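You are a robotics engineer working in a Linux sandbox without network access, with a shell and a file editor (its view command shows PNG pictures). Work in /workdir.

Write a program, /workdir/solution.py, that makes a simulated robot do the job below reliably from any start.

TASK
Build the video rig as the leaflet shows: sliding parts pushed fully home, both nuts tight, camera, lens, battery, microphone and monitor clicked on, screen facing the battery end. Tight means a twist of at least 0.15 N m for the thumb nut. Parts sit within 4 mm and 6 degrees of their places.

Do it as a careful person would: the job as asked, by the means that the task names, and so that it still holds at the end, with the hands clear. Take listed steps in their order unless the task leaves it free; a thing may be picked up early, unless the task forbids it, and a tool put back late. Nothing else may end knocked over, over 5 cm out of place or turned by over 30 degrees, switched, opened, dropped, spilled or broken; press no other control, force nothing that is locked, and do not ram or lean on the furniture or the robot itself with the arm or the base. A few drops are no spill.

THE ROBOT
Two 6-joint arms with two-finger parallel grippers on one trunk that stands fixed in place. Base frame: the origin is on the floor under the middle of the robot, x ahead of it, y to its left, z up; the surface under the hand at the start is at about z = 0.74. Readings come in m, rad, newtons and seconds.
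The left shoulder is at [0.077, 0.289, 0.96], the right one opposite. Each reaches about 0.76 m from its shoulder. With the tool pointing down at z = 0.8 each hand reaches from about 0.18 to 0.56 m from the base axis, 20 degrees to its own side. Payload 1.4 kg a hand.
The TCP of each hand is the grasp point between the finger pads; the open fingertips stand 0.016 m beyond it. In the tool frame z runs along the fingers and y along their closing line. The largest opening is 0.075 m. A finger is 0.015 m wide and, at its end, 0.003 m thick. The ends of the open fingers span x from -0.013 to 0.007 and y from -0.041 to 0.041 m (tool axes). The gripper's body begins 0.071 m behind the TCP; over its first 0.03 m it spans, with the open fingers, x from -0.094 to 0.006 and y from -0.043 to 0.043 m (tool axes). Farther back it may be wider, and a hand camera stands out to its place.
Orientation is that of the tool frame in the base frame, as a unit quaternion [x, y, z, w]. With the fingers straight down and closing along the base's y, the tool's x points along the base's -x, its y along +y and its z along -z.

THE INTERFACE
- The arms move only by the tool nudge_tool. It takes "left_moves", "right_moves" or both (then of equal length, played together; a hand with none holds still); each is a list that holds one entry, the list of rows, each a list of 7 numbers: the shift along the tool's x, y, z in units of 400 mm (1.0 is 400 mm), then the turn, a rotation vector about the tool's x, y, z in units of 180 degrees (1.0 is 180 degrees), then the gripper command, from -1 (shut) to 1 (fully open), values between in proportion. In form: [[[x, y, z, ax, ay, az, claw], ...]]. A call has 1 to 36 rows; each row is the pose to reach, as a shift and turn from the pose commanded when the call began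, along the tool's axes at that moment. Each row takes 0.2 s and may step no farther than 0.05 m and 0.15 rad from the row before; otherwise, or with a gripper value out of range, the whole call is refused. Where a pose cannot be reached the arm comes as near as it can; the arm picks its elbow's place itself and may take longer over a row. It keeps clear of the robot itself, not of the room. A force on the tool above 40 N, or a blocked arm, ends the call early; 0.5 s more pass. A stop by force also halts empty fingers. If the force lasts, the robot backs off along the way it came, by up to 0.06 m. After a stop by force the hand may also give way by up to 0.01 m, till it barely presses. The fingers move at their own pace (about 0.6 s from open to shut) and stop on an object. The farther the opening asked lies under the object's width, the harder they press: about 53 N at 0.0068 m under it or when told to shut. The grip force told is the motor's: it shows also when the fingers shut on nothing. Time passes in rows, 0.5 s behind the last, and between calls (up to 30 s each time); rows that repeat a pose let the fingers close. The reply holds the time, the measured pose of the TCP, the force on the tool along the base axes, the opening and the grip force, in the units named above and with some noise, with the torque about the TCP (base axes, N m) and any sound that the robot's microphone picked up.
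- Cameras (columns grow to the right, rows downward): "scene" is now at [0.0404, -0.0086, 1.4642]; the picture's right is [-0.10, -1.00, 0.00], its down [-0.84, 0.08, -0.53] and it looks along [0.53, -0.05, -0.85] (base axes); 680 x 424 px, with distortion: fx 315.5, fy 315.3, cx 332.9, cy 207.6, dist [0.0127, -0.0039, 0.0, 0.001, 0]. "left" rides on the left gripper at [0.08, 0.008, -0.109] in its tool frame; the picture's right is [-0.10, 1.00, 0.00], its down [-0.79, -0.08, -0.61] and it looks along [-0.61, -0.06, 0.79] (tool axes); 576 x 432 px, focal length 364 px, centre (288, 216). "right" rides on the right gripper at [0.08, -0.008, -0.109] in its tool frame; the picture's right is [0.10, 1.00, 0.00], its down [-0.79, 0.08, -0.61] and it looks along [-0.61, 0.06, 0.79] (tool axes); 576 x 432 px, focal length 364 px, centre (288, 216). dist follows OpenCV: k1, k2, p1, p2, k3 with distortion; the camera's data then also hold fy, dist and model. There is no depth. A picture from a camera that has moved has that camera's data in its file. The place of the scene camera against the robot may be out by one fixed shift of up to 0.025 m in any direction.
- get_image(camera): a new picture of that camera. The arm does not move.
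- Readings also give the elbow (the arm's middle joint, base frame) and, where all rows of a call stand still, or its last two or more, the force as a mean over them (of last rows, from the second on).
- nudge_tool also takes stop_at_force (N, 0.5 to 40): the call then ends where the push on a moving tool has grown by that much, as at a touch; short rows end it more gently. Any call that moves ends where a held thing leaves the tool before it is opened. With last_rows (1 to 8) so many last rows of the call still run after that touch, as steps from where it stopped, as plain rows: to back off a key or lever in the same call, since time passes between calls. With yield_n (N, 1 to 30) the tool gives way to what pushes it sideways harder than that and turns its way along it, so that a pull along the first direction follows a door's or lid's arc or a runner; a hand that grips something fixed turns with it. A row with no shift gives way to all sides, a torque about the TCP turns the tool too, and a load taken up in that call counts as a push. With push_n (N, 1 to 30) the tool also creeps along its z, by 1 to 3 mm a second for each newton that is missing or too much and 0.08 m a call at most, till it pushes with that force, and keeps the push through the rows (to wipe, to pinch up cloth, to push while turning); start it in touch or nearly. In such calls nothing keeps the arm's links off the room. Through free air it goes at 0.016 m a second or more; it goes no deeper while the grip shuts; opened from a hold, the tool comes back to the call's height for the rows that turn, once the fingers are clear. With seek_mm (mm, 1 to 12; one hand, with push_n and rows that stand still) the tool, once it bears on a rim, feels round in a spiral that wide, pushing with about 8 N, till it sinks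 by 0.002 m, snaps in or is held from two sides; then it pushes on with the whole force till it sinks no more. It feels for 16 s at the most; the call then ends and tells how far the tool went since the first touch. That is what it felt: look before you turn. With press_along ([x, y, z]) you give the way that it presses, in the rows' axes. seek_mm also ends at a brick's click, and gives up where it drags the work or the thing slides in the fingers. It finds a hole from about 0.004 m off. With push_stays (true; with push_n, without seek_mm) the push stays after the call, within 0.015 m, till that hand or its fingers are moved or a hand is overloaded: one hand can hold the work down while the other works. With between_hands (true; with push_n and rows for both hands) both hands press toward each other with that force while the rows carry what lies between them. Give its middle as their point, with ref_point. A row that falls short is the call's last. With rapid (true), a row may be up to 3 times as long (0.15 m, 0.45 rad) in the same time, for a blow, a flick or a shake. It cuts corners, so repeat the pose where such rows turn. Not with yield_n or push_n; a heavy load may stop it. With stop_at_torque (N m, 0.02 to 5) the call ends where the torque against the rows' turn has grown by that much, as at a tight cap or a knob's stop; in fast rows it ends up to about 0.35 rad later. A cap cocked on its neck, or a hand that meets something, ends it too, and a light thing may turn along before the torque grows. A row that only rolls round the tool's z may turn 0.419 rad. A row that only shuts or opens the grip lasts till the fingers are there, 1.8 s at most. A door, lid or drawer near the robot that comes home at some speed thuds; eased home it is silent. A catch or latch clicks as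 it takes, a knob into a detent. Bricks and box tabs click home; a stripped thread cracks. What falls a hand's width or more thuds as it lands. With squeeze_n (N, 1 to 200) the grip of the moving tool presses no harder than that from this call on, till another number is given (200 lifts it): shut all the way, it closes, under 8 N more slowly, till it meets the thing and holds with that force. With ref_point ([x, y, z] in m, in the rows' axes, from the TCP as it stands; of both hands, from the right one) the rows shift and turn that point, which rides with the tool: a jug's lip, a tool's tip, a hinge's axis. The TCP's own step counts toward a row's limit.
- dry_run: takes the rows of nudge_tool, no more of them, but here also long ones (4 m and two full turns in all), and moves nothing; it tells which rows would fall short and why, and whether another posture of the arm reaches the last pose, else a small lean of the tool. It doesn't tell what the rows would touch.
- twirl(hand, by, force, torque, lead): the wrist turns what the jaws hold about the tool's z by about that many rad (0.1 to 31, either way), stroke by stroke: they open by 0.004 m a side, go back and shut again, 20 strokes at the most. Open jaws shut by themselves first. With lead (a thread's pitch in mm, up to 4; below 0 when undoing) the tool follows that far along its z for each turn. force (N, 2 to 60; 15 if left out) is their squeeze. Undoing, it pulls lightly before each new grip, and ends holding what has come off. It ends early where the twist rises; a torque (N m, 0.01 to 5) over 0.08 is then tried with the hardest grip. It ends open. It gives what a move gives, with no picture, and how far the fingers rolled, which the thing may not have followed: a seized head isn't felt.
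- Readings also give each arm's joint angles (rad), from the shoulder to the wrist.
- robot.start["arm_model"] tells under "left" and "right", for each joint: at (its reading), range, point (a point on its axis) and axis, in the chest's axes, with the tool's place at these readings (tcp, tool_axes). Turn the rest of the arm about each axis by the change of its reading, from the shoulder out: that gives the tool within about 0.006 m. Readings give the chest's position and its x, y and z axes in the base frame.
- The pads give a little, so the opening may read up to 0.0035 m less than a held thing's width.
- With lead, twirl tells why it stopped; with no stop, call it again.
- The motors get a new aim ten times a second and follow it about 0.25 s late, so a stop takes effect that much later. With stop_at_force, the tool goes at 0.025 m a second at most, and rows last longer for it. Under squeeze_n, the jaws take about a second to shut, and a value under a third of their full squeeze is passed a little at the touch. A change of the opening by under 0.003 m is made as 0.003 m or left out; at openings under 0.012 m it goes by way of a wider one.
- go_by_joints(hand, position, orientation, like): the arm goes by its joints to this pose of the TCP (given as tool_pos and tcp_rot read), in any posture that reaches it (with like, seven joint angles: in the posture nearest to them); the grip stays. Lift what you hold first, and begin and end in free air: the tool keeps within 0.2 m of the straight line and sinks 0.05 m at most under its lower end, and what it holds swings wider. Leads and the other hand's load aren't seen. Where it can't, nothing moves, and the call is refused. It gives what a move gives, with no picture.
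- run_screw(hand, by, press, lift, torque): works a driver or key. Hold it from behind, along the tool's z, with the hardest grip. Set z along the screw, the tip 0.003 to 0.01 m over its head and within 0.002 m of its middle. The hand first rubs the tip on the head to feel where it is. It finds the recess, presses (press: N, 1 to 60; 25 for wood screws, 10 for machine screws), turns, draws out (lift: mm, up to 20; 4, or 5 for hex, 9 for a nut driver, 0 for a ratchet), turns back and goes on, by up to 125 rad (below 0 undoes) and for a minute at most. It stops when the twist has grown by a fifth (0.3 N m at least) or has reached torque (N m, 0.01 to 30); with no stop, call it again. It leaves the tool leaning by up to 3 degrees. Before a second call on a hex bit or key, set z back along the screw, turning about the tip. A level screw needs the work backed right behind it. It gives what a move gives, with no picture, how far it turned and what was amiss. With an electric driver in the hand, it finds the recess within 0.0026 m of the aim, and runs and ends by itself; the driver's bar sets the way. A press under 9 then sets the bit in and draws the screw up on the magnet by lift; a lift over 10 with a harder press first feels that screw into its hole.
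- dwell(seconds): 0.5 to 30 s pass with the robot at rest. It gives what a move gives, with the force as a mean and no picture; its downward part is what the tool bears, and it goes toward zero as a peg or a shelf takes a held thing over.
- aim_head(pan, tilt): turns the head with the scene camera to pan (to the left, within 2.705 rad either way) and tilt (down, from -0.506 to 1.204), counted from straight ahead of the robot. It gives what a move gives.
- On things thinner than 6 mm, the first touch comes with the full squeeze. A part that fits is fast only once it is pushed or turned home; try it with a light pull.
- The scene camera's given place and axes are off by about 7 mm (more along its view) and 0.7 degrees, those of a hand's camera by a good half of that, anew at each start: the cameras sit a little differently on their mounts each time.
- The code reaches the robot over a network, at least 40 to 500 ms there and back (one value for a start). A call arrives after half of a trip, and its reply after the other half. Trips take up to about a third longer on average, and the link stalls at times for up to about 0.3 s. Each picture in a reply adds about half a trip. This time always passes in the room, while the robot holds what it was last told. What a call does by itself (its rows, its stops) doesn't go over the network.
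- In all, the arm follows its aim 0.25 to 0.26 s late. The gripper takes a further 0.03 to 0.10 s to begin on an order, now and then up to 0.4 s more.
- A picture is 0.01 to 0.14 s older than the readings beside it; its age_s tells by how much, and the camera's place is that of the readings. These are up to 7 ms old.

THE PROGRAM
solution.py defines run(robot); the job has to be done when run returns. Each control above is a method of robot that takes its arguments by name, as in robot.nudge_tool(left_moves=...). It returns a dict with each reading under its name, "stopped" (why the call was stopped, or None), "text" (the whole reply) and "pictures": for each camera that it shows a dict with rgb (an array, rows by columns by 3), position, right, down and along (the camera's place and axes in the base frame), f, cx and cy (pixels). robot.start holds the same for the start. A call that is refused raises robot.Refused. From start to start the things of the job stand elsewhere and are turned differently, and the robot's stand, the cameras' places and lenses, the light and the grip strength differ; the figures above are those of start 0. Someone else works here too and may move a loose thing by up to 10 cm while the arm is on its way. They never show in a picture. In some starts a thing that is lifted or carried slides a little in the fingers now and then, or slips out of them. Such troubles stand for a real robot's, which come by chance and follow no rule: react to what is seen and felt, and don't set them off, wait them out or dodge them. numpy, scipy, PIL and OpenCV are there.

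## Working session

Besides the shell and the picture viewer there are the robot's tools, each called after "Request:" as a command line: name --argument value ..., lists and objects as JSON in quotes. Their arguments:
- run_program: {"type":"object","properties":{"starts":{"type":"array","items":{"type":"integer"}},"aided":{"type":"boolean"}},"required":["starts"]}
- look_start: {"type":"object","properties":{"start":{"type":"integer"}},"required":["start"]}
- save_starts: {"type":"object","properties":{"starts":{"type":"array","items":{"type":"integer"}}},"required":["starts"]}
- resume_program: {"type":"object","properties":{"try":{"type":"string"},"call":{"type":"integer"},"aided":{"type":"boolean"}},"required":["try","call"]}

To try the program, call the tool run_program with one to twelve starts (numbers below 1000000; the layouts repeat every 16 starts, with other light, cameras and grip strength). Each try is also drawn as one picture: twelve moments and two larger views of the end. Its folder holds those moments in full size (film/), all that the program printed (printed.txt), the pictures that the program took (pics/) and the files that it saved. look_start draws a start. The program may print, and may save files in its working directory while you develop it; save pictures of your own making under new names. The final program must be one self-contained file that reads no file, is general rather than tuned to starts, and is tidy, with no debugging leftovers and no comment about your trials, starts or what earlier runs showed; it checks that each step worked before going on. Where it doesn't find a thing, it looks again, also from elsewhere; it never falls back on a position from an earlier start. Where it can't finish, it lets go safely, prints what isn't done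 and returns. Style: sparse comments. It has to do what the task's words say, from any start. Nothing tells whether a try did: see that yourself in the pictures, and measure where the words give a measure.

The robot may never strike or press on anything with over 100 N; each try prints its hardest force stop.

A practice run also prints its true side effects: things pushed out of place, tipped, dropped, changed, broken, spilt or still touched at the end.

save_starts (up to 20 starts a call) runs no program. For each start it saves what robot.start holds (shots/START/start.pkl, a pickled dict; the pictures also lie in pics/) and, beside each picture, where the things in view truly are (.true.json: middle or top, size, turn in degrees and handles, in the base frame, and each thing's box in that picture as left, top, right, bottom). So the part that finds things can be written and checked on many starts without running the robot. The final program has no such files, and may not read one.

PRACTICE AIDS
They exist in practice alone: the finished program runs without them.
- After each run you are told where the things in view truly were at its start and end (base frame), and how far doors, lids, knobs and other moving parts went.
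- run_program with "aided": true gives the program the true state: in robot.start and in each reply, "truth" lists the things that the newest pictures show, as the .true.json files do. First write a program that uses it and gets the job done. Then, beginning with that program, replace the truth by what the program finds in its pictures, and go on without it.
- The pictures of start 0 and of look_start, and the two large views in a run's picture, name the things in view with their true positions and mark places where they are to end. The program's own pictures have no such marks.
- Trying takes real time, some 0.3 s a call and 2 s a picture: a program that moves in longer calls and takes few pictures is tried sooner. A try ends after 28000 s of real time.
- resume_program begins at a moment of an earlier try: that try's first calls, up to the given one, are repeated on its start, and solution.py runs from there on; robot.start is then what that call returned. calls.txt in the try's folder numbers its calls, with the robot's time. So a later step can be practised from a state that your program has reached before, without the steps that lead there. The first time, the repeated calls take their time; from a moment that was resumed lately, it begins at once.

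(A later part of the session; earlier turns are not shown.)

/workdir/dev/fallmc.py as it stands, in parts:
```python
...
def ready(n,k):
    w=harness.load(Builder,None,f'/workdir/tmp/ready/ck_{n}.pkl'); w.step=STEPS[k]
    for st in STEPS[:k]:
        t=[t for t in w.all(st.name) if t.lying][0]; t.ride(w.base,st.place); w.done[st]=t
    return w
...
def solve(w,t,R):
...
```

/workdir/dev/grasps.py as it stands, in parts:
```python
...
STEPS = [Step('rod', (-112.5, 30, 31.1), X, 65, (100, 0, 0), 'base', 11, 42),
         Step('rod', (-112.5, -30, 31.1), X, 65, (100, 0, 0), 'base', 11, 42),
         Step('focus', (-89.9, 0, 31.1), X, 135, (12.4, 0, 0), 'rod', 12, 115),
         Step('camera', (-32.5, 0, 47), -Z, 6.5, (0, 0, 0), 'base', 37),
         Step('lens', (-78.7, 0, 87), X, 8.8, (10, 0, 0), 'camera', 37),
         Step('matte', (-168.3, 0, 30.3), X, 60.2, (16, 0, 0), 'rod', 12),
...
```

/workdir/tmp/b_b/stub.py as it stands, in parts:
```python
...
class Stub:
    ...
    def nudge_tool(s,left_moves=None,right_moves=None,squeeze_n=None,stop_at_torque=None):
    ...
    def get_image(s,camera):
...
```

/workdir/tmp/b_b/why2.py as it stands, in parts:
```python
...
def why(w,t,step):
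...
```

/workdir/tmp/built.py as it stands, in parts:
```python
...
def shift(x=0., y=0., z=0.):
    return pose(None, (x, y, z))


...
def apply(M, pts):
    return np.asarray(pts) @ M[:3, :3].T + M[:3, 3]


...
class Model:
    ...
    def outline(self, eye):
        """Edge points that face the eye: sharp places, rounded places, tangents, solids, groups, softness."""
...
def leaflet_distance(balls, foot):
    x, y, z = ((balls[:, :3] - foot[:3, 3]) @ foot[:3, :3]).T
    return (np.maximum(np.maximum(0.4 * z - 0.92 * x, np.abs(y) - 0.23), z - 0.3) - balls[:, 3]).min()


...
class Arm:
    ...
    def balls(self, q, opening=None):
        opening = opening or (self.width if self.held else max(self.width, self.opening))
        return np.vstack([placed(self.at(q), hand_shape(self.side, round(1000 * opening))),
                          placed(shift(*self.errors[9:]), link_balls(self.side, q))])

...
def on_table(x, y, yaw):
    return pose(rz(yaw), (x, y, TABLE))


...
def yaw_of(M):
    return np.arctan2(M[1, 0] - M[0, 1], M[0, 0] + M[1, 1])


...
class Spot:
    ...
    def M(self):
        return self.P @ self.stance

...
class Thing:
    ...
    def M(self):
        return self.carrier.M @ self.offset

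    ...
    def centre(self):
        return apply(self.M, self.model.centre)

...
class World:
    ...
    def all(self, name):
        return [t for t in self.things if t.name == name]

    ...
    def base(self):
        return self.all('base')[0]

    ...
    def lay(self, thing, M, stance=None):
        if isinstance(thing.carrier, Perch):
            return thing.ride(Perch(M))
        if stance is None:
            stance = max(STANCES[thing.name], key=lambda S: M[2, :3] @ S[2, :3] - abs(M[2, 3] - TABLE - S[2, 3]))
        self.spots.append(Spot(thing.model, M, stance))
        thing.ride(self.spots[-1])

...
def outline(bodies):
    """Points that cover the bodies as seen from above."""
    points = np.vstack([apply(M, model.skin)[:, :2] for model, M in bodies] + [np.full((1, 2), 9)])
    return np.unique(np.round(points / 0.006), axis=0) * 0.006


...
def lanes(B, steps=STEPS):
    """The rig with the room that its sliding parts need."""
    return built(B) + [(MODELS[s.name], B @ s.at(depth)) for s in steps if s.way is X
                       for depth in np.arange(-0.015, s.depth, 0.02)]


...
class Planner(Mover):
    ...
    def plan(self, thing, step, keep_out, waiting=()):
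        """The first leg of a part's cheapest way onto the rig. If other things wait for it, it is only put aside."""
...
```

```bash
cd /workdir/dev && cat ground.py; sed -n 28,40p models.py; grep -n "USUAL\b" -A8 models.py detect.py world.py | head -50
```

```text
from skills import *

SITES = np.array([[[on_table(x, y, yaw) for yaw in np.arange(36) * PI / 18] for y in np.arange(-0.24, 0.25, 0.02)]
                  for x in np.arange(0.24, 0.53, 0.02)])
LANE, FOOT = (cKDTree(outline(bodies)[:-1]) for bodies in (lanes(np.eye(4)), built(np.eye(4), [])))


def strokes(A, B):
    turn = np.arccos(np.clip(np.sum(A[..., :2, 0] * B[..., :2, 0], -1), -1, 1))
    return np.hypot(np.linalg.norm((A - B)[..., :2, 3], axis=-1) / 0.055, turn / 0.55)


def nearness(shape, sites, thing):
    """How near a thing comes to a shape of the rig at each of these sites, as seen from above."""
    points = thin(outline([(thing.model, thing.M)])[:-1], 70)
    return shape.query((points - sites[:, None, :2, 3]) @ sites[:, :2, :2], distance_upper_bound=0.1)[0].min(1)


class Preparer(Handler):
    """Gets the base to where the arms can build on it, with room around it."""

    def passing_cost(self, sites):
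        """What it costs to pass a part from hand to hand by way of the table, with the rig at each of these sites."""
        shared = (REMOTE.max(0) < 0.12) & (np.round(100 * GRID) % 2 == 0).all(1)
        rests = cKDTree(outline([(t.model, t.M) for t in self.things if t.name in CRADLED]))
        free = LANE.query((GRID[shared] - sites[:, None, :2, 3]) @ sites[:, :2, :2], distance_upper_bound=0.15)[0]
        free = np.minimum(free, np.minimum(rests.query(GRID[shared])[0] + 0.01, self.margin(GRID[shared])))
        return 2.5 + 150 * np.maximum(0.08 - (free - 0.5 * REMOTE.max(0)[shared]).max(1), 0)

    def fetching_cost(self, arm, name, grasps, passing):
        """What it roughly costs to get a part into these grasps. The filter can't go from hand to hand."""
        things = self.all(name)
        if name == 'filter' and things:
            T = np.array([[things[0].M @ pose(R) @ g.G for g in grasps + tab(range(-60, 61, 6))] for R in BOTH])
            costs = np.maximum(strain(arm, T), strain(arm, shift(z=LIFT) @ T)).min(0, initial=30)
            return np.minimum(costs[:len(grasps)], costs.min() + 3)
        above = [pose(R @ DOWN, t.centre + 0.02 * Z) for R in TWELVE for t in things]
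        own = all(t.centre[1] * SIDE[arm.side] > 0.05 for t in things) or np.isfinite(strain(arm, above)).any()
        return 0 if own else passing[:, None] + 10 * (name == 'rod')

    def reach_cost(self, sites):
        """What the room on the table and the arms' reach make the steps cost at each of these sites."""
        points = thin(LANE.data, 150) @ sites[:, :2, :2].transpose(0, 2, 1) + sites[:, None, :2, 3]
        foot = thin(FOOT.data, 60) @ sites[:, :2, :2].transpose(0, 2, 1) + sites[:, None, :2, 3]
        room = np.minimum(self.margin(foot).min(1), self.margin(points, False).min(1))
        room = np.minimum(room, points[..., 0].min(1) - 0.15)
        total, passing = np.where(room > 0.02, 30 * np.maximum(0.07 - room, 0), np.inf), self.passing_cost(sites)
        for step in STEPS:
            i, costs = np.flatnonzero(np.isfinite(total)), []
            grasps = [g for g in GRASPS[step.name] if g.turn is not None and g.turn[0, 0] > 0.99 and not g.skewed]
            for arm in self.arms:
                cost = fitting_cost(arm, sites[i], step, grasps, 0.04) + [g.cost for g in grasps]
                cost = (cost + self.fetching_cost(arm, step.name, grasps, passing[i])).min(1)
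                if step.name == 'lens':
                    cost += strain(self.other(arm), sites[i, None] @ np.array([g.G for g in BRACES[:24]])).min(1)
                    outward = sites[i, :2, 3] - 0.12 * sites[i, :2, 0] - (0.06, 0.3 * SIDE[arm.side])
                    cost += np.where(np.sum(outward * sites[i, :2, 0], 1) < -0.08, np.inf, 0)
                costs.append(cost)
            total[i] += np.min(costs, 0)
            if step.name == 'nut':
                poses = sites[i, None] @ np.array([step.at(-0.01) @ g.turn @ g.G for g in grasps])
                rolls = np.max([np.sum(arm.solve(poses)[1] > 0.14, 1) for arm in self.arms], 0)
                total[i] += np.where(rolls > 2, 0.4 * np.maximum(6 - rolls, 0), np.inf)
        return total

    def choose_site(self):
        """The best site, the base's way there, and the things that are in the way."""
        here, things = self.base.M, [t for t in self.things if t.loose]
        sites, costs = np.vstack([[here], self.sites]), np.r_[self.reach_cost(here[None]), self.site_costs]
        costs[1:] += 0.8 + 0.6 * strokes(here, self.sites)
        spare, blocks = np.r_[0, np.full(len(self.sites), 0.01)], {}
        for thing in things:
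            towers = thing.centre[2] > TABLE + 0.04 and not thing.portable
            room = nearness(LANE, sites, thing) - spare - 0.045 * towers
            blocks[thing] = (room < 0.02) & thing.portable
            if thing.portable:
                costs += 1.2 * blocks[thing]
            elif thing.name == 'lens rest':
                costs += 1.5 * (room < 0.005) + 20 * (nearness(FOOT, sites, thing) < spare)
            else:
                costs += 20 * (room < 0.008) + 40 * np.maximum(0.03 - room, 0)
        best = np.inf, None
        for k in np.argsort(costs):
            if costs[k] >= best[0]:
                break
            way = np.array(line(here, sites[k], 0.015, 0.12))
            met = [t for t in things if k and nearness(FOOT, way, t).min() < (0.016 if t.portable else 0.007)]
            cost = costs[k] + sum(1.2 if t.portable else 20 for t in met if not blocks[t][k])
            if cost < best[0]:
                hindering = [t for t in things if t.portable and (blocks[t][k] or t in met)]
                best = cost, sites[k], way[:len(way) * bool(k)], hindering
        if best[1] is None:
            raise Trouble('there is no place to build the rig')
        dbg('site', round(best[0], 1), round(costs[0], 1), *(np.r_[M[:2, 3] * 1000, np.degrees(yaw_of(M))].round() for M in (here, best[1])), [t.name for t in best[3]])
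        return best[1:]

    def drag(self, goal):
        """Grips the base by its tongue, takes some of its weight and draws it to the goal."""
        base = self.base

        def cost(arm, g):
            poses = np.array([shift(z=LIFT) @ base.M, base.M, goal, shift(z=LIFT) @ goal]) @ g.G
            blocked = any(self.in_the_way(arm, base, T, g) != [] for T in poses[1:3])
            return g.cost + 2 * strain(arm, poses).max() + 9 * blocked + base.failed.count((arm, g))

        arm, grasp = min(itertools.product(self.arms, TONGUE), key=lambda option: cost(*option))
        base.failed.append((arm, grasp))
        B, tips = self.take_hold(arm, base, grasp), 0.01 * Z
        motion = unit(np.r_[(goal - B)[:2, 3], 0, 0, 0, 0.1 * yaw_of(goal @ inv(B))])
        wrench, limits = motion * [11, 11, 0, 0, 0, 0.8] + [0, 0, 15, 0, 0, 0], np.array([24, 24, 15, 0, 0, 1.4])
        try:
            arm.lean(B @ inv(arm.seat), 15 * Z, tips)
            for M in line(B, goal, 0.007, 0.08) + [goal] * 8:
                T = M @ inv(arm.seat)
                arm.lean(T, wrench, tips)
                lag = np.r_[apply(T, tips) - apply(arm.tool, tips), rlog(T[:3, :3] @ arm.tool[:3, :3].T)]
                lag[:2] += FLEX * wrench[:2]
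                dbg('  drag', wrench[[0, 1, 5]], lag * 1000, round(arm.width * 1000, 1))
                wrench = np.clip(wrench + lag * [150, 150, 0, 0, 0, 3], -limits, limits)
                there = M is goal and np.hypot(*lag[:2]) < 0.004 and abs(lag[5]) < 0.03
                if there or lag[2] < -0.009 or abs(arm.width - grasp.width) > 0.004:
                    break
        finally:
            self.let_go(arm, grasp.opening)
            self.lay(base, arm.tool @ arm.seat)
        arm.slide(self.away(arm, arm.tool, Z), 0.01)
        base.failed.pop()
        self.inspect(arm, base)

    def make_room(self):
        """Does what comes next, and tells whether the building can begin."""
        self.site, way, things = self.choose_site()
        if len(way) and self.reach_cost(way[-1:])[0] > self.site_costs[strokes(self.sites, self.site).argmin()] + 1.5:
            return self.rate_sites()
        keep_out = outline(lanes(self.site) + [(self.base.model, M) for M in way])
        keep_out = np.vstack([keep_out + 0.015 * R[0, :2] for R in TWELVE[::2]])
        for thing in sorted(things or self.cut_off(), key=lambda t: -WEIGHT[t.name]):
            leg = self.put_aside(thing, keep_out, [self.base])
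            if leg.arm:
                return self.carry_out(leg)
        if things:
            for thing in things:
                thing.stuck = True
        elif len(way):
            count = int(strokes(self.base.M, self.site)) + 1
            self.drag(between(self.base.M, self.site, 1 / count))
            self.site_costs += (count == 1) * np.maximum(1.5 - strokes(self.sites, self.site), 0.3)
        else:
            return True

    def cut_off(self):
        """The parts that the hands could hardly fetch once the rig stands."""
        keep_out = outline(lanes(self.site))
        legs = [self.plan(t, self.step_for(t), keep_out) for t in self.things if t.portable and not t.visited]
        return [leg.thing for leg in legs if leg.cost > 9 or 3 <= leg.grasp.cost < 5 and not leg.grasp.skewed]

    def rate_sites(self):
        """Rates all sites, and counts it against one if those next to it are worse."""
        costs = self.reach_cost(SITES.reshape(-1, 4, 4)).reshape(SITES.shape[:3])
        possible = np.isfinite(costs)
        around = np.array([np.roll(costs, way, axis)[possible] for way in (1, -1) for axis in range(3)])
        self.site, self.step, self.sites = self.base.M, None, SITES[possible]
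        self.site_costs = costs[possible] + 0.4 * np.clip(around - costs[possible], 0, 4).mean(0)
    'battery': [box(pm(16), pm(28), (0, 60), 'orange', 2.5), decal(1, 28, 1, (0, 41.4), (19.5, 23.3), 'black'),
                decal(1, -28, -1, (0, 41.4), (19.5, 23.3), 'black'), decal(2, 0, -1, (0, 0), (11, 29), 'dark red')],
    'nut': [cyl(2, (5, 16), (0, 0), 22, 'red'), cyl(2, (0, 5), (0, 0), 14, 'dark red'),
            decal(2, 16, 1, (0, 0), 6.1, 'hole')],
    'mic': [box(pm(15), pm(15), (0, 14), 'dark', 1.5), box(pm(8), pm(5.5), (14, 28), 'dark'),
            cyl(0, (-3.2, 42.3), (0, 36.3), 19.8, 'steel'), cyl(0, (-60.7, -3.2), (0, 36.3), 28.8, 'yellow', 3),
            decal(2, 0, -1, (0, 0), (20.7, 8.7), 'hole')],
    'monitor': [box(pm(15), pm(15), (0, 14), 'dark', 1.5), box(pm(8), pm(42), (14, 68), 'dark', 1.5),
                decal(0, 8, 1, (0, 41), (76, 46), 'screen'), decal(2, 0, -1, (0, 0), (12.6, 12.6), 'hole')],
    'rod rest': [box(pm(60), pm(45), (0, 11.6), 'wood'),
                 *(box((x - 6, x + 6), (y - 2, y + 2), (11.6, 16.6), 'wood') for x in pm(45) for y in pm(15) + pm(35))],
    'lens rest': [box(pm(30), pm(30), (0, 4), 'wood'), box(pm(30), (17, 23), (4, 13), 'wood'),
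                  box(pm(30), (-23, -17), (4, 13), 'wood')],
detect.py:17:USUAL = {name: [np.eye(3)] for name in SHAPES}
detect.py:18:USUAL.update(camera=[np.eye(3), rx(QUARTER), rx(-QUARTER)], battery=[np.eye(3), ry(QUARTER)],
detect.py-19-             mic=[np.eye(3), rx(1.6), rx(-1.6)], monitor=[np.eye(3), ry(-1.69)], filter=[ry(QUARTER)])
detect.py-20-FALLEN = {'focus': [rx(-0.06) @ ry(-1.4), rx(-0.06) @ ry(1.4), ry(-1.3), ry(1.3)], 'lens': [ry(-QUARTER)],
detect.py-21-          'matte': [ry(QUARTER), ry(-QUARTER)], 'camera': [ry(QUARTER), ry(-QUARTER)], 'mic': [ry(-0.506)],
detect.py-22-          'battery': [ry(-QUARTER), rx(QUARTER), rx(-QUARTER), rx(PI)], 'nut': [rx(PI), ry(QUARTER), ry(0.9)],
detect.py-23-          'monitor': [rx(QUARTER), rx(-QUARTER), ry(1.69)]}
detect.py:24:STANCES = {name: [stance(name, R) for R in USUAL[name] + FALLEN.get(name, [])] for name in SHAPES}
detect.py-25-for (name, place), *_ in CRADLED.values():
detect.py-26-    STANCES[name].append(shift(-MODELS[name].centre[0], 0, place[2] / 1000))
detect.py-27-ANCHOR = {'focus': 'red', 'nut': 'red', 'battery': 'orange', 'plate': 'light', 'mic': 'yellow', 'rod': 'light',
detect.py-28-          'monitor': 'dark', 'filter': 'blue', 'full filter rest': 'blue', 'full rod rest': 'wood',
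detect.py-29-          'rod rest': 'wood', 'lens rest': 'wood', 'filter rest': 'wood'}
detect.py-30-CELLS, SHIFTS, YAWS = 28, 9, 24
detect.py-31-WAYS = np.array([rz(2.4 * k) @ ry(np.arccos(z)) @ Z for k, z in enumerate(np.linspace(-0.995, 0.995, 200))])
detect.py-32-
--
world.py:145:    for _, k, P in rough_poses(view, name, range(len(STANCES[name] if fallen else USUAL[name]))):
world.py-146-        M = inv(view.pose) @ P @ STANCES[name][k]
world.py-147-        found.append(Match(view, model, M, doubt(view, model, M, 0.003, 0.14, 0.006, 0.035)))
world.py-148-        found[-1].stance = STANCES[name][k]
world.py-149-    return [m for m in found if m.shown > 0.4 and m.quality > 0.2]
world.py-150-
world.py-151-
world.py-152-class World:
world.py-153-    """What is known of the things and of the arms' errors."""
```

```bash
cd /workdir/dev && export OMP_NUM_THREADS=1 OPENBLAS_NUM_THREADS=1; cat why2.py; cat > c135.py <<'E'
from fallmc import *
from why2 import why
np.set_printoptions(precision=3,suppress=True)
def make(x,y):
    w=ready(7,11); t=w.all('mic')[0]
    B=on_table(0,0,np.radians(-60)); B=shift(*(np.array([0.385,0.006])-apply(B,w.base.model.centre)[:2]),0)@B
    print('site',w.base.centre,np.degrees(yaw_of(w.base.M)),'mic',t.centre,np.degrees(yaw_of(t.M)))
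    w.lay(w.base,B); w.site=B
    w.lay(t,shift(x-t.centre[0],y-t.centre[1],0)@t.M)
    for q in w.things: q.stuck=False
    return w,t
if __name__=='__main__':
  for x,y in ((0.613,0.027),(0.623,0.027),(0.628,0.028),(0.633,0.029),(0.64,0.029)):
    w,t=make(x,y); keep=outline(lanes(w.site,STEPS[11:]))
    r=w.plan(t,w.step,keep)
    if r.arm:
        T=t.M@r.grasp.G; print(x,r.cost,r.arm.side,r.grasp.width,r.grasp.cost,'tip',apply(r.grasp.G,np.array([-1.5,0,16])/1000)*1000,'z',T[:3,2],'y',T[:3,1],r.arm.solve(T)[1])
    print(x,solve(w,t,np.random.default_rng(0)))
    if not r.arm: why(w,t,w.step)
E
python c135.py
```

```text
# why a step fails on a layout: python why2.py N..
from plantest import *
from job import *
from topview import top
import cv2,collections
np.set_printoptions(precision=1,suppress=True,linewidth=170)
import kin; kin.LOG.append(open('/dev/null','w'))
class T(Builder):
    def carry_out(s,leg,finish=None): s.lay(leg.thing,jitter(s,leg.place)); leg.thing.visited.append(leg.place)
    def drag(s,goal): s.lay(s.base,jitter(s,goal,.004,.03))
def why(w,t,step):
    out=collections.Counter(); best=[]
    for arm in w.arms:
        G=usable(t.name,arm.side)
        for g in G:
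            T_=t.M@g.entry; b=placed(T_,hand_shape(arm.side,round(1000*g.opening)))
            if (b[:,2]-1.4*b[:,3]).min()<TABLE+.0012 or T_[2,2]>-0.2: continue
            r=min(arm.solve(T_)[1],arm.solve(shift(z=LIFT)@T_)[1])
            if r<=0.03: out[arm.side[0]+' reach']+=1; best.append(round(float(r),2)); continue
            f=w.in_the_way(arm,t,T_,g); out[arm.side[0]+' '+str(f and [x.name for x in f])]+=1
        c=fitting_cost(arm,w.site,step,G,0)
        for g,x in zip(G,c):
            if np.isfinite(x): f=w.in_the_lane(arm,t,step,g); out[arm.side[0]+' fit '+str(f and [x.name for x in f])]+=1
    P=w.placements(t,outline(lanes(w.site,STEPS[STEPS.index(step):])))
    print(' ',t.name,t.centre*1000,round(np.degrees(yaw_of(t.M))),t.M[2,:3],len(t.visited),dict(out),sorted(best)[-2:],'places',len(P),sorted({tuple((apply(M,t.model.centre)[:2]*100).round().astype(int).tolist()) for M,_ in P}))
def draw(w,label):
    sc=600; im=top([(t.name,t.M) for t in w.things],sc=sc,label=label)
    px=lambda p:np.rint(np.c_[(0.68-p[:,1])*sc,(0.80-p[:,0])*sc]).astype(np.int32)
    cv2.polylines(im,[px(np.array([[0,.44],[.15,.44],[.15,-.44],[0,-.44]]))],False,(0,0,0))
    cv2.polylines(im,[px(apply(w.leaflet,[(0,-.23,0),(0,.23,0)]))],False,(0,0,255))
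    g=np.stack(np.meshgrid(np.arange(0,.8,.005),np.arange(-.62,.68,.005)),-1).reshape(-1,2); m=w.margin(g)
    for p in px(g[np.abs(m)<0.003]): cv2.circle(im,tuple(map(int,p)),1,(0,160,0))
    return im
if __name__=='__main__':
  ims=[]
  for s in map(int,sys.argv[2:]):
    w=truth_world(s,T); w.rate_sites(); print(s)
    for _ in range(30):
        if w.make_room(): break
    drawn=False
    for step in STEPS:
        w.step=step; keep=outline(lanes(w.site,STEPS[STEPS.index(step):]))
        for _ in range(8):
            c=[t for t in w.all(step.name) if t.lying]
            r=min((w.plan(t,step,keep) for t in c),key=lambda l:l.cost)
            if not r.arm:
                why(w,r.thing,step)
                if not drawn: ims.append(draw(w,f'{s} {step.name}')); drawn=True
                break
            if r.place is None: break
            w.lay(r.thing,r.place if r.thing.name in('rod','filter') else jitter(w,r.place)); r.thing.visited.append(r.place)
        r.thing.ride(w.base,step.place); w.done[step]=r.thing
  if ims:
    while len(ims)%2: ims.append(0*ims[0])
    cv2.imwrite(sys.argv[1],np.vstack([np.hstack(ims[i:i+2]) for i in range(0,len(ims),2)]))
site [ 0.4   -0.     0.769] -50.000000000000014 mic [0.623 0.027 0.755] 108.0
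0.613 3.843920162372677 left 0.0198 0.33 tip [23.5   -4.183 37.421] z [ 0.344 -0.414 -0.843] y [0.925 0.301 0.231] 0.27045210115166884
0.613 lll
site [ 0.4   -0.     0.769] -50.000000000000014 mic [0.623 0.027 0.755] 108.0
0.623 3.843920162372677 left 0.0198 0.33 tip [23.5   -4.183 37.421] z [ 0.344 -0.414 -0.843] y [0.925 0.301 0.231] 0.2164180260888036
0.623 lll
site [ 0.4   -0.     0.769] -50.000000000000014 mic [0.623 0.027 0.755] 108.0
0.628 3.843920162372677 left 0.0198 0.33 tip [23.5   -4.183 37.421] z [ 0.344 -0.414 -0.843] y [0.925 0.301 0.231] 0.18797157717306393
0.628 lll
site [ 0.4   -0.     0.769] -50.000000000000014 mic [0.623 0.027 0.755] 108.0
0.633 3.9629359110412397 left 0.0198 0.33 tip [23.5   -4.183 37.421] z [ 0.344 -0.414 -0.843] y [0.925 0.301 0.231] 0.15638314407523615
0.633 lll
site [ 0.4   -0.     0.769] -50.000000000000014 mic [0.623 0.027 0.755] 108.0
0.64 4.3517390668735105 left 0.0198 0.33 tip [23.5   -4.183 37.421] z [ 0.344 -0.414 -0.843] y [0.925 0.301 0.231] 0.09973116553928316
0.64 lll
```

```bash
cd /workdir/runs && for d in 04[3-9]_* 055_* 059_*; do n=$(grep -c "left the tool" $d/printed.txt); [ $n -gt 0 ] && echo $d $(grep -E "^Trying again.*left the tool|has fallen" $d/printed.txt | sed -E 's/.*in row ([0-9]+).*/r\1/; s/The (.*) has fallen./\1;/' | tr '\n' ' '); done; cd ../dev; grep -n "leaflet" *.py | grep -E "^(space|motion|world|plan|arm|detect|skills|build|job)\.py" 
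```

```text
055_start120 r5 camera;
055_start121 r5 matte;
055_start122 r7 camera; r6 plate; r22 monitor;
055_start123 r25 focus;
055_start129 r25 nut;
055_start130 r13 monitor; r6 matte;
055_start131 r6 battery;
059_start134 r7 camera;
059_start135 r5 mic; r5 mic;
059_start141 r5 plate;
job.py:18:    """Takes the leaflet's steps."""
motion.py:45:        return min(*rooms, table_distance(balls) if table else 1, leaflet_distance(balls, self.leaflet),
plan.py:141:                       table_distance(balls) - 0.008, leaflet_distance(balls, self.leaflet) - 0.015)
space.py:50:def leaflet_distance(balls, foot):
world.py:157:        self.things, self.spots, self.table, self.leaflet = [], [], np.zeros((1, 3)), on_table(0.55, 0.05, 0)
world.py:312:        """The outline of as much of the table as has been seen, and the foot of the leaflet."""
world.py:333:                most, self.leaflet = score.max(), on_table(x.flat[score.argmax()], y.flat[score.argmax()], yaw)
world.py:336:        """How far points of the table are from the leaflet and from the table's edges."""
world.py:337:        p = (points - self.leaflet[:2, 3]) @ self.leaflet[:2, :2]
```

```bash
cd /workdir/dev; cat motion.py; sed -n 1,200p space.py
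```

```text
import itertools
from world import *

SURVEY = np.array([(0.35, -0.14, 2.03, 1.3, 1.21, 0.48), (0.72, 0.67, 0.83, 1.43, 1.98, -1.57),
                   (0.12, -0.06, 1.78, 1.27, 2.0, -1.41), (0.1, 0.58, 0.89, 1.38, 1.6, -1.7),
                   (-0.64, 0.37, 1.39, 1.28, 1.58, -1.69), (-0.89, 0.37, 1.39, 1.28, 1.58, -1.69),
                   (-0.35, 0.58, 0.89, 1.38, 1.54, 1.7), (-0.11, 0.37, 1.39, 1.28, 1.56, 1.69)])
PARK = np.array([-0.9, -0.1, 1.7, 1.4, PI / 2, 0])
RAISE = np.array([0, -1, 0.2, 0.3, 0, 0])


def bezier(points, t):
    points = np.repeat(np.array(points)[:, None], len(t), 1)
    while len(points) > 1:
        points = points[:-1] + t[:, None] * np.diff(points, axis=0)
    return points[0]


def paced(arm, points):
    """Joint angles along a curve, a row apart, easing in and out."""
    qs = bezier(points, np.linspace(0, 1, 25))
    tips = np.array([arm.at(q)[:3, 3] for q in qs])
    rows = np.maximum(np.linalg.norm(np.diff(tips, axis=0), axis=1) / 0.03, np.abs(np.diff(qs, axis=0)).max(1) / 0.1)
    rows = np.r_[0, np.cumsum(rows + 1e-9)]
    t = np.linspace(0, 1, int(rows[-1]) + 3)[1:]
    t -= 0.6 * np.sin(2 * PI * t) / (2 * PI)
    return bezier(points, np.interp(t * rows[-1], rows, np.linspace(0, 1, 25)))


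class Mover(World):
    """Moves the arms through free air, and looks around."""

    def other(self, arm):
        return self.arms[1 - self.arms.index(arm)]

    def clearance(self, arm, q, bodies, opening=None, load=None, table=True):
        """How far the arm and its load, given as balls in the tool frame, stay from everything."""
        M, balls, other = arm.at(q), arm.balls(q, opening), self.other(arm)
        rooms = [stand_distance(placed(fk(arm.side, q - arm.error_at(q)) @ inv(M), balls))]
        if load is not None:
            balls = np.vstack([balls, placed(M, load)])
            rooms.append(stand_distance(balls) + 0.012)
        if other.busy:
            rooms.append(arm_distance(balls, other.balls(other.q)))
        return min(*rooms, table_distance(balls) if table else 1, leaflet_distance(balls, self.leaflet),
                   body_distance(balls, bodies))

    def route(self, arm, start, end):
        bodies = self.bodies(arm.held)
        load = skin_balls(arm.held.model, arm.held.offset)[::2] if arm.held else None
        ends = [(arm.at(q)[:3, 3], self.clearance(arm, q, bodies, load=load)) for q in (start, end)]
        lifts = sorted(itertools.product((0, 0.12, 0.25, 0.45, 0.7), repeat=2), key=lambda h: sum(h) + max(h))
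        best, most = None, -0.012
        for k in range(150):
            vias = np.array([start, end]) + np.outer(lifts[k % 25], RAISE)
            vias += RNG.normal(size=(2, 6)) * 0.06 * (k // 25)
            vias = np.clip(vias, Q_MIN + 0.1, np.maximum(Q_MAX - 0.1, [start, end]))
            qs, worst = paced(arm, [start, vias[0], vias[0], vias[1], vias[1], end]), 0
            for q in RNG.permutation(qs):
                tip = arm.at(q)[:3, 3]
                wanted = min(0.025, *(room - 0.003 + 0.15 * np.linalg.norm(tip - p) for p, room in ends))
                worst = min(worst, self.clearance(arm, q, bodies, load=load) - wanted)
                if worst <= most:
                    break
            if worst == 0:
                return qs
            if worst > most:
                best, most = qs, worst
        if best is None:
            raise Trouble(f'no free way for the {arm.side} arm')
        return best

    def move(self, arm, q, shake=False):
        arm.get_in_step()
        arm.bias = np.zeros(6)
        arm.play([*self.route(arm, arm.q, q), *(arm.shaken(q) if shake else [])])
        arm.goal, arm.parked = arm.at(q), False

    def park(self, arm):
        if not arm.parked and not arm.busy:
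            self.move(arm, PARK + arm.error_at(PARK))
            arm.parked = True

    def travel(self, arm, M, shake=False):
        q, room = arm.solve(M)
        if room < -0.02:
            raise Trouble(f'the {arm.side} arm cannot reach')
        self.park(self.other(arm))
        self.move(arm, q, shake)

    def sweep(self, arm, poses):
        """Pictures from high above the table, with the readings that belong to them."""
        self.park(self.other(arm))
        shots = []
        for q in poses:
            self.move(arm, q + arm.error_at(q))
            shots.append((arm.picture(), arm.read, arm.width))
            arm.opening = 0
        return shots

    def look_from(self, arm, poses):
        arm.opening = 0
        return [HandView(arm, *shot) for shot in self.sweep(arm, poses)]

    def look_everywhere(self):
        poses = SURVEY + RNG.uniform(-1, 1, SURVEY.shape) * [0.2, 0.05, 0.05, 0.1, 0.2, 0.25]
        return [view for arm in self.arms for view in self.look_from(arm, poses)]

    def look_around(self, centre, count=3):
        """Views that between them show the table around a point more than once."""
        points = np.r_[centre[:2], TABLE + 0.02] + RNG.normal(size=(150, 3)) * [0.08, 0.08, 0]
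        options, seen, chosen = [], np.zeros(len(points)), []
        for arm in self.arms:
            for q in RNG.uniform((-1, -0.3, 0.8, 1.1, 1.2, -1.8), (1.1, 0.8, 2.2, 1.43, 1.95, 1.8), (500, 6)):
                T = arm.at(q + arm.error_at(q))
                P = apply(inv(T @ arm.mount), points)
                if T[2, 3] > TABLE + 0.15 and P[:, 2].min() > 0.05:
                    uv = arm.bare.project(P)
                    shown = arm.bare.inside(uv, 25) & (arm.bare.block_depth(uv) > 1)
                    options.append((arm, q, shown / np.maximum(np.linalg.norm(P, axis=1), 0.33)))
        while options and len(chosen) < count:
            arm, q, shown = options.pop(np.argmax([o[2] @ 0.7 ** seen - 40 * sum(
                np.abs(o[1] - q).max() < 0.6 or o[0] is not arm for arm, q in chosen) for o in options]))
            if self.clearance(arm, q + arm.error_at(q), self.bodies()) > 0.028:
                chosen.append((arm, q))
                seen += shown
        return [view for arm, q in chosen for view in self.look_from(arm, [q])]

    def search(self, thing):
        """Finds a thing that has left its place, and whatever else has moved around there."""
        views, centre, thing.astray = [], thing.centre, False
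        for attempt in range(4):
            views += self.look_everywhere() if attempt % 2 else self.look_around(centre)
            lost = {t: t.carrier for t in self.things if t.loose and t is not thing and self.gone(t, views)}
            lost[thing] = thing.carrier
            for t in lost:
                t.carrier = None
            for t, spot in lost.items():
                found = self.find(t, views, spot)
                t.carrier = t.carrier or spot
                t.trusted = gap(t.M, spot.M)[0] < 0.008
                dbg('  found' if found else '  not found', t.name, t.centre * 1000, 'was', apply(spot.M, t.model.centre) * 1000, t.M[2, :3])
            if (found or attempt) and thing.loose and thing.name not in CRADLED:
                found = self.find_perch(thing, views, spot) or found
            if found:
                break
        candidates.cache_clear()
        if thing.elusive and not found:
            raise Hopeless(f'the {thing.name} is nowhere to be seen')
        thing.elusive = not found

    def survey(self):
        views = []
        for arm in self.arms:
            shots = self.sweep(arm, SURVEY)
            first = [(self.robot.start['pictures'][arm.side], None, self.robot.start[arm.side + '_gripper_width'])]
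            arm.mount = find_mount(arm.side, [(View(p), width) for p, _, width in first + shots[:2]], arm.mount)
            views += [HandView(arm, *shot) for shot in shots]
            arm.bare = views[-1]
        rough = self.calibrate(views)
        self.things = [Thing(name) for name in KINDS]
        found = self.take_stock(views)
        self.spots = [spot for spot in self.spots if spot not in rough]
        adjust(self.arms, self.spots)
        for _ in range(3):
            if not found:
                views += self.look_everywhere()
                found = self.take_stock(views)
        self.map_table(views)
        candidates.cache_clear()
        if not found:
            raise Trouble('not found: ' + ', '.join(t.name for t in self.things if not t.carrier))
import functools
from hand import *

# Sections of a finger in mm: z, back edge, front edge, thickness.
FINGER = np.array([(16, -3, 0, 3), (8, -10.5, 7.7, 3.3), (0, -18, 7.7, 4), (-15, -31, 7.7, 6.5), (-34, -50, 8, 14),
                   (-48, -94, 8, 20), (-66, -94, 8.5, 24)])
STAND = Model([box((-50, 150), pm(440), (780, 842), 'grey'), box((-50, 75), pm(65), (842, 1400), 'black')], 0.05)


@functools.cache
def hand_shape(side, opening):
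    """Balls (x, y, z, radius) over the hand's surface, for an opening in mm."""
    balls = []
    for z in (16, 12, 8, 3, -3, -9, -15, -24, -34, -41, -48, -57, -66):
        back, front, thick = (np.interp(-z, -FINGER[:, 0], FINGER[:, k]) for k in (1, 2, 3))
        for x in np.linspace(back, front, int((front - back) / (5 if z > -20 else 14)) + 2):
            balls += [(x, s * (opening / 2 + t), z, 0) for s in (1, -1) for t in (0, thick)]
    balls += [(x, y, -80, 13) for x in np.linspace(-81, -5, 5) for y in np.linspace(-32, 32, 5)]
    balls += [(-44, 0, z, 33) for z in (-110, -135, -160, -185)] + [(x, 0, -122, 14) for x in (0, 20, 40, 60)]
    balls += [(x, 6 * SIDE[side] + y, z, 14) for x, z in ((78, -131), (96, -115), (92, -135), (82, -114))
              for y in (-12, 12)]
    return np.array(balls) / 1000


def link_balls(side, q):
    """Balls over the forearm, the wrist and the motor that stands out from it."""
    _, p, axes = chain(side, q)
    t = np.linspace(0, 1, 7)[:, None]
    centres = [p[2] + t * (p[3] - p[2]), p[3] + t[3::3] * (p[4] - p[3]), p[4] + t[3:] * 0.085 * SIDE[side] * axes[4]]
    return np.column_stack([np.vstack(centres), [0.042] * 9 + [0.035] * 4])


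def placed(M, balls):
    return np.column_stack([apply(M, balls[:, :3]), balls[:, 3]])


def skin_balls(model, M):
    return np.column_stack([apply(M, model.skin), np.zeros(len(model.skin))])


def stand_distance(balls):
    """To the robot's own slab, shoulders and pole, with the margin that it keeps from them."""
    x, y, z, r = balls.T
    slab = np.array([x - 0.165, np.abs(y) - 0.46, z - 0.857])
    slab = np.linalg.norm(np.maximum(slab, 0), axis=0) + np.minimum(slab.max(0), 0)
    shoulders = np.maximum(np.hypot(x - 0.06, np.abs(y) - 0.3) - np.where(z > 0.92, 0.057, 0.037), z - 1.01)
    return (np.minimum(np.minimum(slab, shoulders), np.maximum(x - 0.09, np.abs(y) - 0.08)) - r).min()


def leaflet_distance(balls, foot):
    x, y, z = ((balls[:, :3] - foot[:3, 3]) @ foot[:3, :3]).T
    return (np.maximum(np.maximum(0.4 * z - 0.92 * x, np.abs(y) - 0.23), z - 0.3) - balls[:, 3]).min()


def arm_distance(balls, others):
    others = others[others[:, 3] > 0]
    return (np.linalg.norm(balls[:, None, :3] - others[:, :3], axis=2) - balls[:, 3:] - others[:, 3]).min() - 0.015


def table_distance(balls):
    return (balls[:, 2] - balls[:, 3]).min() - TABLE


def body_distance(balls, bodies, enough=0.03):
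    for model, M in bodies:
        p = (balls[:, :3] - M[:3, 3]) @ M[:3, :3]
        near = (np.abs(p - model.centre) - model.size / 2).max(1) - balls[:, 3] < enough
        if near.any():
            enough = min(enough, (model.distance(p[near]) - balls[near, 3]).min())
    return enough
```

```bash
cd /workdir/dev && export OMP_NUM_THREADS=1 OPENBLAS_NUM_THREADS=1; sed -n 308,345p world.py; cat > c135b.py <<'E'
from c135 import *
for dl in (0,0.01,0.02,0.03):
  for x,y in ((0.623,0.027),(0.633,0.029)):
    w,t=make(x,y); keep=outline(lanes(w.site,STEPS[11:])); w.leaflet=w.leaflet@shift(-dl); t.cramped=True
    r=w.plan(t,w.step,keep); print('leaflet',w.leaflet[:3,3],np.degrees(yaw_of(w.leaflet)))
    if r.arm:
        T=t.M@r.grasp.G; print(x,r.cost,r.arm.side,r.grasp.width,r.grasp.cost,'tip',apply(r.grasp.G,np.array([-1.5,0,16])/1000)*1000,'z',T[:3,2],'y',T[:3,1],r.arm.solve(T)[1], leaflet_distance(r.arm.balls(r.arm.solve(T)[0],r.grasp.opening),w.leaflet))
    why(w,t,w.step)
E
python c135b.py | cut -c1-260 | grep -v ^site
cat > /workdir/solution.py <<'E'
import numpy as np
def show(r):
    print({k: r[k] for k in r if k.startswith('left') and 'elbow' not in k}, r.get('stopped'))
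    print([t for t in r.get('truth', []) if 'micro' in str(t)])
def run(robot):
    show(robot.start)
    show(robot.get_image(camera='left'))
    from scipy.spatial.transform import Rotation
    R = Rotation.from_quat(robot.start['left_tcp_rot']).as_matrix()
    up = R.T @ [0, 0, 1] / 0.4
    for k in range(4):
        show(robot.nudge_tool(left_moves=[[[*(up * 0.003 * i), 0, 0, 0, -1] for i in range(1, 5)]]))
        show(robot.get_image(camera='left'))
E
```

```text
        self.spots += spots
        return spots

    def map_table(self, views):
        """The outline of as much of the table as has been seen, and the foot of the leaflet."""
        x, y = np.meshgrid(np.arange(0.1, 1.0, 0.01), np.arange(-0.8, 0.8, 0.01))
        points, votes = np.stack([x, y, 0 * x + TABLE], -1), 0
        for view in views:
            P = apply(inv(view.pose), points)
            seen = np.where(P[..., 2] > 0.05, view.class_at(view.project(P)), len(CLASSES) - 1)
            votes = votes + np.eye(len(CLASSES))[seen] / np.sum(P * P, -1, keepdims=True)
        green, light = (votes[..., CLASSES.index(k)] / (votes[..., :-1].sum(-1) + 1) for k in ('table', 'light'))
        mask = cv2.morphologyEx((green > 0.23).astype(np.uint8), cv2.MORPH_OPEN, np.ones((4, 4), np.uint8))
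        _, labels, stats, _ = cv2.connectedComponentsWithStats(mask)
        if len(stats) > 1:
            self.table = ConvexHull(points[labels == 1 + stats[1:, cv2.CC_STAT_AREA].argmax(), :2]).equations
        u, v = np.meshgrid(np.arange(-30, 31), np.arange(-30, 31))
        most = 0.8
        for yaw in np.radians(np.arange(-20, 21, 2)):
            behind, aside = u * np.cos(yaw) + v * np.sin(yaw), np.abs(v * np.cos(yaw) - u * np.sin(yaw))
            inside = (behind > 0) & (behind < 8) & (aside < 22)
            around = (np.abs(behind) < 4) & (aside < 26) & ~inside
            score = (cv2.filter2D(light - green, -1, inside / inside.sum())
                     + cv2.filter2D(green, -1, around / around.sum()))
            if score.max() > most:
                most, self.leaflet = score.max(), on_table(x.flat[score.argmax()], y.flat[score.argmax()], yaw)

    def margin(self, points, edges=True):
        """How far points of the table are from the leaflet and from the table's edges."""
        p = (points - self.leaflet[:2, 3]) @ self.leaflet[:2, :2]
        return np.minimum(-(points @ self.table[:, :2].T + self.table[:, 2]).max(-1) if edges else 1,
                          np.maximum(-p[..., 0], np.abs(p[..., 1]) - 0.23))

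    def take_stock(self, views):
        """Finds the things that are still unknown, and parts the rests from what lies on them."""
        for thing in [t for t in self.things if not t.carrier]:
            if self.find(thing, views) and thing.name.startswith('full '):
                rest = Thing(thing.name[5:])
leaflet [0.72 0.01 0.74] 6.000000000000001
0.623 3.843920162372677 left 0.0198 0.33 tip [23.5   -4.183 37.421] z [ 0.344 -0.414 -0.843] y [0.925 0.301 0.231] 0.2164180260888036 0.0707821906068373
  mic [623.     27.    754.715] 108 [ 0.     1.    -0.029] 0 {"l ['base', 'battery']": 1, 'l reach': 39, 'l []': 1, 'l fit []': 4, "r ['base', 'battery']": 1, 'r reach': 40, 'r fit []': 5} [-0.09, -0.09] places 595 [(32, -11), (34, -16), (34, 47), (37, -19), (
leaflet [0.72 0.01 0.74] 6.000000000000001
0.633 3.9629359110412397 left 0.0198 0.33 tip [23.5   -4.183 37.421] z [ 0.344 -0.414 -0.843] y [0.925 0.301 0.231] 0.15638314407523615 0.06144025679703674
  mic [633.     29.    754.715] 108 [ 0.     1.    -0.029] 0 {"l ['base', 'battery']": 1, 'l reach': 39, 'l []': 1, 'l fit []': 4, "r ['base', 'battery']": 1, 'r reach': 40, 'r fit []': 5} [-0.09, -0.08] places 595 [(32, -11), (34, -16), (34, 47), (37, -19), (
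leaflet [0.71  0.009 0.74 ] 6.000000000000001
0.623 3.843920162372677 left 0.0198 0.33 tip [23.5   -4.183 37.421] z [ 0.344 -0.414 -0.843] y [0.925 0.301 0.231] 0.2164180260888036 0.06158219060683731
  mic [623.     27.    754.715] 108 [ 0.     1.    -0.029] 0 {"l ['base', 'battery']": 1, 'l reach': 39, 'l []': 1, 'l fit []': 4, "r ['base', 'battery']": 1, 'r reach': 40, 'r fit []': 5} [-0.09, -0.09] places 595 [(32, -11), (34, -16), (34, 47), (37, -19), (
leaflet [0.71  0.009 0.74 ] 6.000000000000001
0.633 3.9629359110412397 left 0.0198 0.33 tip [23.5   -4.183 37.421] z [ 0.344 -0.414 -0.843] y [0.925 0.301 0.231] 0.15638314407523615 0.05224025679703674
  mic [633.     29.    754.715] 108 [ 0.     1.    -0.029] 0 {"l ['base', 'battery']": 1, 'l reach': 39, 'l []': 1, 'l fit []': 4, "r ['base', 'battery']": 1, 'r reach': 40, 'r fit []': 5} [-0.09, -0.08] places 595 [(32, -11), (34, -16), (34, 47), (37, -19), (
leaflet [0.7   0.008 0.74 ] 6.000000000000001
0.623 3.843920162372677 left 0.0198 0.33 tip [23.5   -4.183 37.421] z [ 0.344 -0.414 -0.843] y [0.925 0.301 0.231] 0.2164180260888036 0.052382190606837326
  mic [623.     27.    754.715] 108 [ 0.     1.    -0.029] 0 {"l ['base', 'battery']": 1, 'l reach': 39, 'l []': 1, 'l fit []': 4, "r ['base', 'battery']": 1, 'r reach': 40, 'r fit []': 5} [-0.09, -0.09] places 595 [(32, -11), (34, -16), (34, 47), (37, -19), (
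leaflet [0.7   0.008 0.74 ] 6.000000000000001
0.633 3.9629359110412397 left 0.0198 0.33 tip [23.5   -4.183 37.421] z [ 0.344 -0.414 -0.843] y [0.925 0.301 0.231] 0.15638314407523615 0.043040256797036755
  mic [633.     29.    754.715] 108 [ 0.     1.    -0.029] 0 {"l ['base', 'battery']": 1, 'l reach': 39, 'l []': 1, 'l fit []': 4, "r ['base', 'battery']": 1, 'r reach': 40, 'r fit []': 5} [-0.09, -0.08] places 595 [(32, -11), (34, -16), (34, 47), (37, -19), (
leaflet [0.69  0.007 0.74 ] 6.000000000000001
0.623 3.843920162372677 left 0.0198 0.33 tip [23.5   -4.183 37.421] z [ 0.344 -0.414 -0.843] y [0.925 0.301 0.231] 0.2164180260888036 0.04318219060683734
  mic [623.     27.    754.715] 108 [ 0.     1.    -0.029] 0 {"l ['base', 'battery']": 1, 'l reach': 39, 'l []': 1, 'l fit []': 4, "r ['base', 'battery']": 1, 'r reach': 40, 'r fit []': 5} [-0.09, -0.09] places 595 [(32, -11), (34, -16), (34, 47), (37, -19), (
leaflet [0.69  0.007 0.74 ] 6.000000000000001
0.633 3.9629359110412397 left 0.0198 0.33 tip [23.5   -4.183 37.421] z [ 0.344 -0.414 -0.843] y [0.925 0.301 0.231] 0.15638314407523615 0.03384025679703677
  mic [633.     29.    754.715] 108 [ 0.     1.    -0.029] 0 {"l ['base', 'battery']": 1, 'l reach': 39, 'l []': 1, 'l fit []': 4, "r ['base', 'battery']": 1, 'r reach': 40, 'r fit []': 5} [-0.09, -0.08] places 595 [(32, -11), (34, -16), (34, 47), (37, -19), (
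```

Request:
resume_program --try "059_start135" --call 934 --aided true

```text
start 135: the program ran to its end; ended at 2218 s after 9 calls; force stops 0; side effects: none; picture: runs/060_start135/film.png
truly, at the start (base frame, m): rig base middle [0.388, -0.017, 0.769], turned 18.0 degrees; support rod middle [0.328, 0.334, 0.759], turned -172.0 degrees; support rod middle [0.377, 0.341, 0.759], turned -172.0 degrees; focus unit middle [0.662, 0.322, 0.774], turned -146.0 degrees; matte box middle [0.526, 0.291, 0.794], turned -15.0 degrees; filter frame middle [0.516, 0.465, 0.795], turned -60.0 degrees; top plate middle [0.545, -0.201, 0.749], turned -19.0 degrees; box camera middle [0.38, -0.215, 0.769], turned 171.0 degrees; camera lens middle [0.409, 0.153, 0.77], turned -160.0 degrees; rig battery middle [0.438, -0.337, 0.756], turned -171.0 degrees; thumb nut middle [0.611, -0.091, 0.748], turned 102.0 degrees; thumb nut middle [0.527, 0.147, 0.748], turned -92.0 degrees; camera microphone middle [0.623, 0.027, 0.755], turned 108.0 degrees; camera monitor middle [0.541, -0.417, 0.752], turned -116.0 degrees; rod rest middle [0.353, 0.338, 0.749], turned -82.0 degrees; filter rest middle [0.516, 0.465, 0.755], turned -60.0 degrees
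truly, at the end (base frame, m): rig base middle [0.385, 0.006, 0.769], turned -60.0 degrees; support rod middle [0.353, 0.119, 0.771], turned -63.0 degrees; support rod middle [0.301, 0.088, 0.771], turned -63.0 degrees; focus unit middle [0.326, 0.078, 0.792], turned -60.0 degrees; matte box middle [0.297, 0.155, 0.811], turned -60.0 degrees; filter frame middle [0.302, 0.146, 0.837], turned -60.0 degrees; top plate middle [0.369, 0.034, 0.866], turned -61.0 degrees; box camera middle [0.368, 0.034, 0.831], turned -60.0 degrees; camera lens middle [0.329, 0.102, 0.827], turned -150.0 degrees; rig battery middle [0.406, -0.031, 0.817], turned 120.0 degrees; thumb nut middle [0.381, 0.012, 0.874], turned 107.0 degrees; thumb nut middle [0.356, 0.056, 0.874], turned 120.0 degrees; camera microphone middle [0.619, 0.031, 0.755], turned 107.0 degrees; camera monitor middle [0.541, -0.417, 0.752], turned -116.0 degrees; leaflet middle [0.812, 0.021, 0.873], turned -84.0 degrees; lens rest middle [0.408, 0.157, 0.746], turned -70.0 degrees
.881], "left joints allow a turn about the tool's z of": [1.047, -0.349]} None
[{'name': 'camera microphone', 'centre': [0.621, 0.027, 0.755], 'size': [0.103, 0.03, 0.05], 'yaw': 109.0, 'tilt': 92, 'foot_top_z': [0.739, 0.772]}]
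{} None
[{'name': 'camera microphone', 'centre': [0.621, 0.027, 0.755], 'size': [0.103, 0.03, 0.05], 'yaw': 109.0, 'tilt': 92, 'foot_top_z': [0.739, 0.772]}]
{'left_tool_pos': [0.617, 0.0731, 0.7683], 'left_tcp_rot': [0.589, 0.767, -0.078, 0.242], 'left_wrist_force': [-3.1, 1.1, -2.4], 'left_moment': [-0.03, -0.04, 0.02], 'left_gripper_width': 0.0185, 'left_gripper_force': 51.8, 'left_joint angles': [0.363, 1.292, 0.0, 0.648, 0.768, 1.288, -0.881], "left joints allow a turn about the tool's z of": [1.047, -0.349]} None
[{'name': 'camera microphone', 'centre': [0.623, 0.029, 0.755], 'size': [0.103, 0.03, 0.05], 'yaw': 109.0, 'tilt': 92, 'foot_top_z': [0.739, 0.771]}]
{} None
[{'name': 'camera microphone', 'centre': [0.623, 0.029, 0.755], 'size': [0.103, 0.03, 0.05], 'yaw': 109.0, 'tilt': 92, 'foot_top_z': [0.739, 0.771]}]
{'left_tool_pos': [0.6133, 0.0739, 0.7716], 'left_tcp_rot': [0.589, 0.769, -0.081, 0.234], 'left_wrist_force': [0.8, -0.1, -2.8], 'left_moment': [-0.05, -0.06, -0.02], 'left_gripper_width': 0.0185, 'left_gripper_force': 51.9, 'left_joint angles': [0.365, 1.29, 0.0, 0.632, 0.801, 1.288, -0.881], "left joints allow a turn about the tool's z of": [1.047, -0.349]} None
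[{'name': 'camera microphone', 'centre': [0.619, 0.03, 0.757], 'size': [0.103, 0.03, 0.05], 'yaw': 109.0, 'tilt': 93, 'foot_top_z': [0.74, 0.773]}]
{} None
[{'name': 'camera microphone', 'centre': [0.619, 0.03, 0.757], 'size': [0.103, 0.03, 0.05], 'yaw': 109.0, 'tilt': 93, 'foot_top_z': [0.74, 0.773]}]
{'left_tool_pos': [0.6164, 0.0727, 0.788], 'left_tcp_rot': [0.589, 0.768, -0.079, 0.24], 'left_wrist_force': [-0.5, 0.7, -0.7], 'left_moment': [0.01, 0.02, 0.0], 'left_gripper_width': 0.0, 'left_gripper_force': 40.1, 'left_joint angles': [0.365, 1.279, 0.0, 0.593, 0.838, 1.288, -0.881], "left joints allow a turn about the tool's z of": [1.047, -0.175]} stopped in row 4 (left hand): the held thing left the tool; the commanded pose is now the measured one
[{'name': 'camera microphone', 'centre': [0.619, 0.031, 0.755], 'size': [0.103, 0.03, 0.05], 'yaw': 107.0, 'tilt': 92, 'foot_top_z': [0.739, 0.771]}]
{} None
[{'name': 'camera microphone', 'centre': [0.619, 0.031, 0.755], 'size': [0.103, 0.03, 0.05], 'yaw': 107.0, 'tilt': 92, 'foot_top_z': [0.739, 0.771]}]
```

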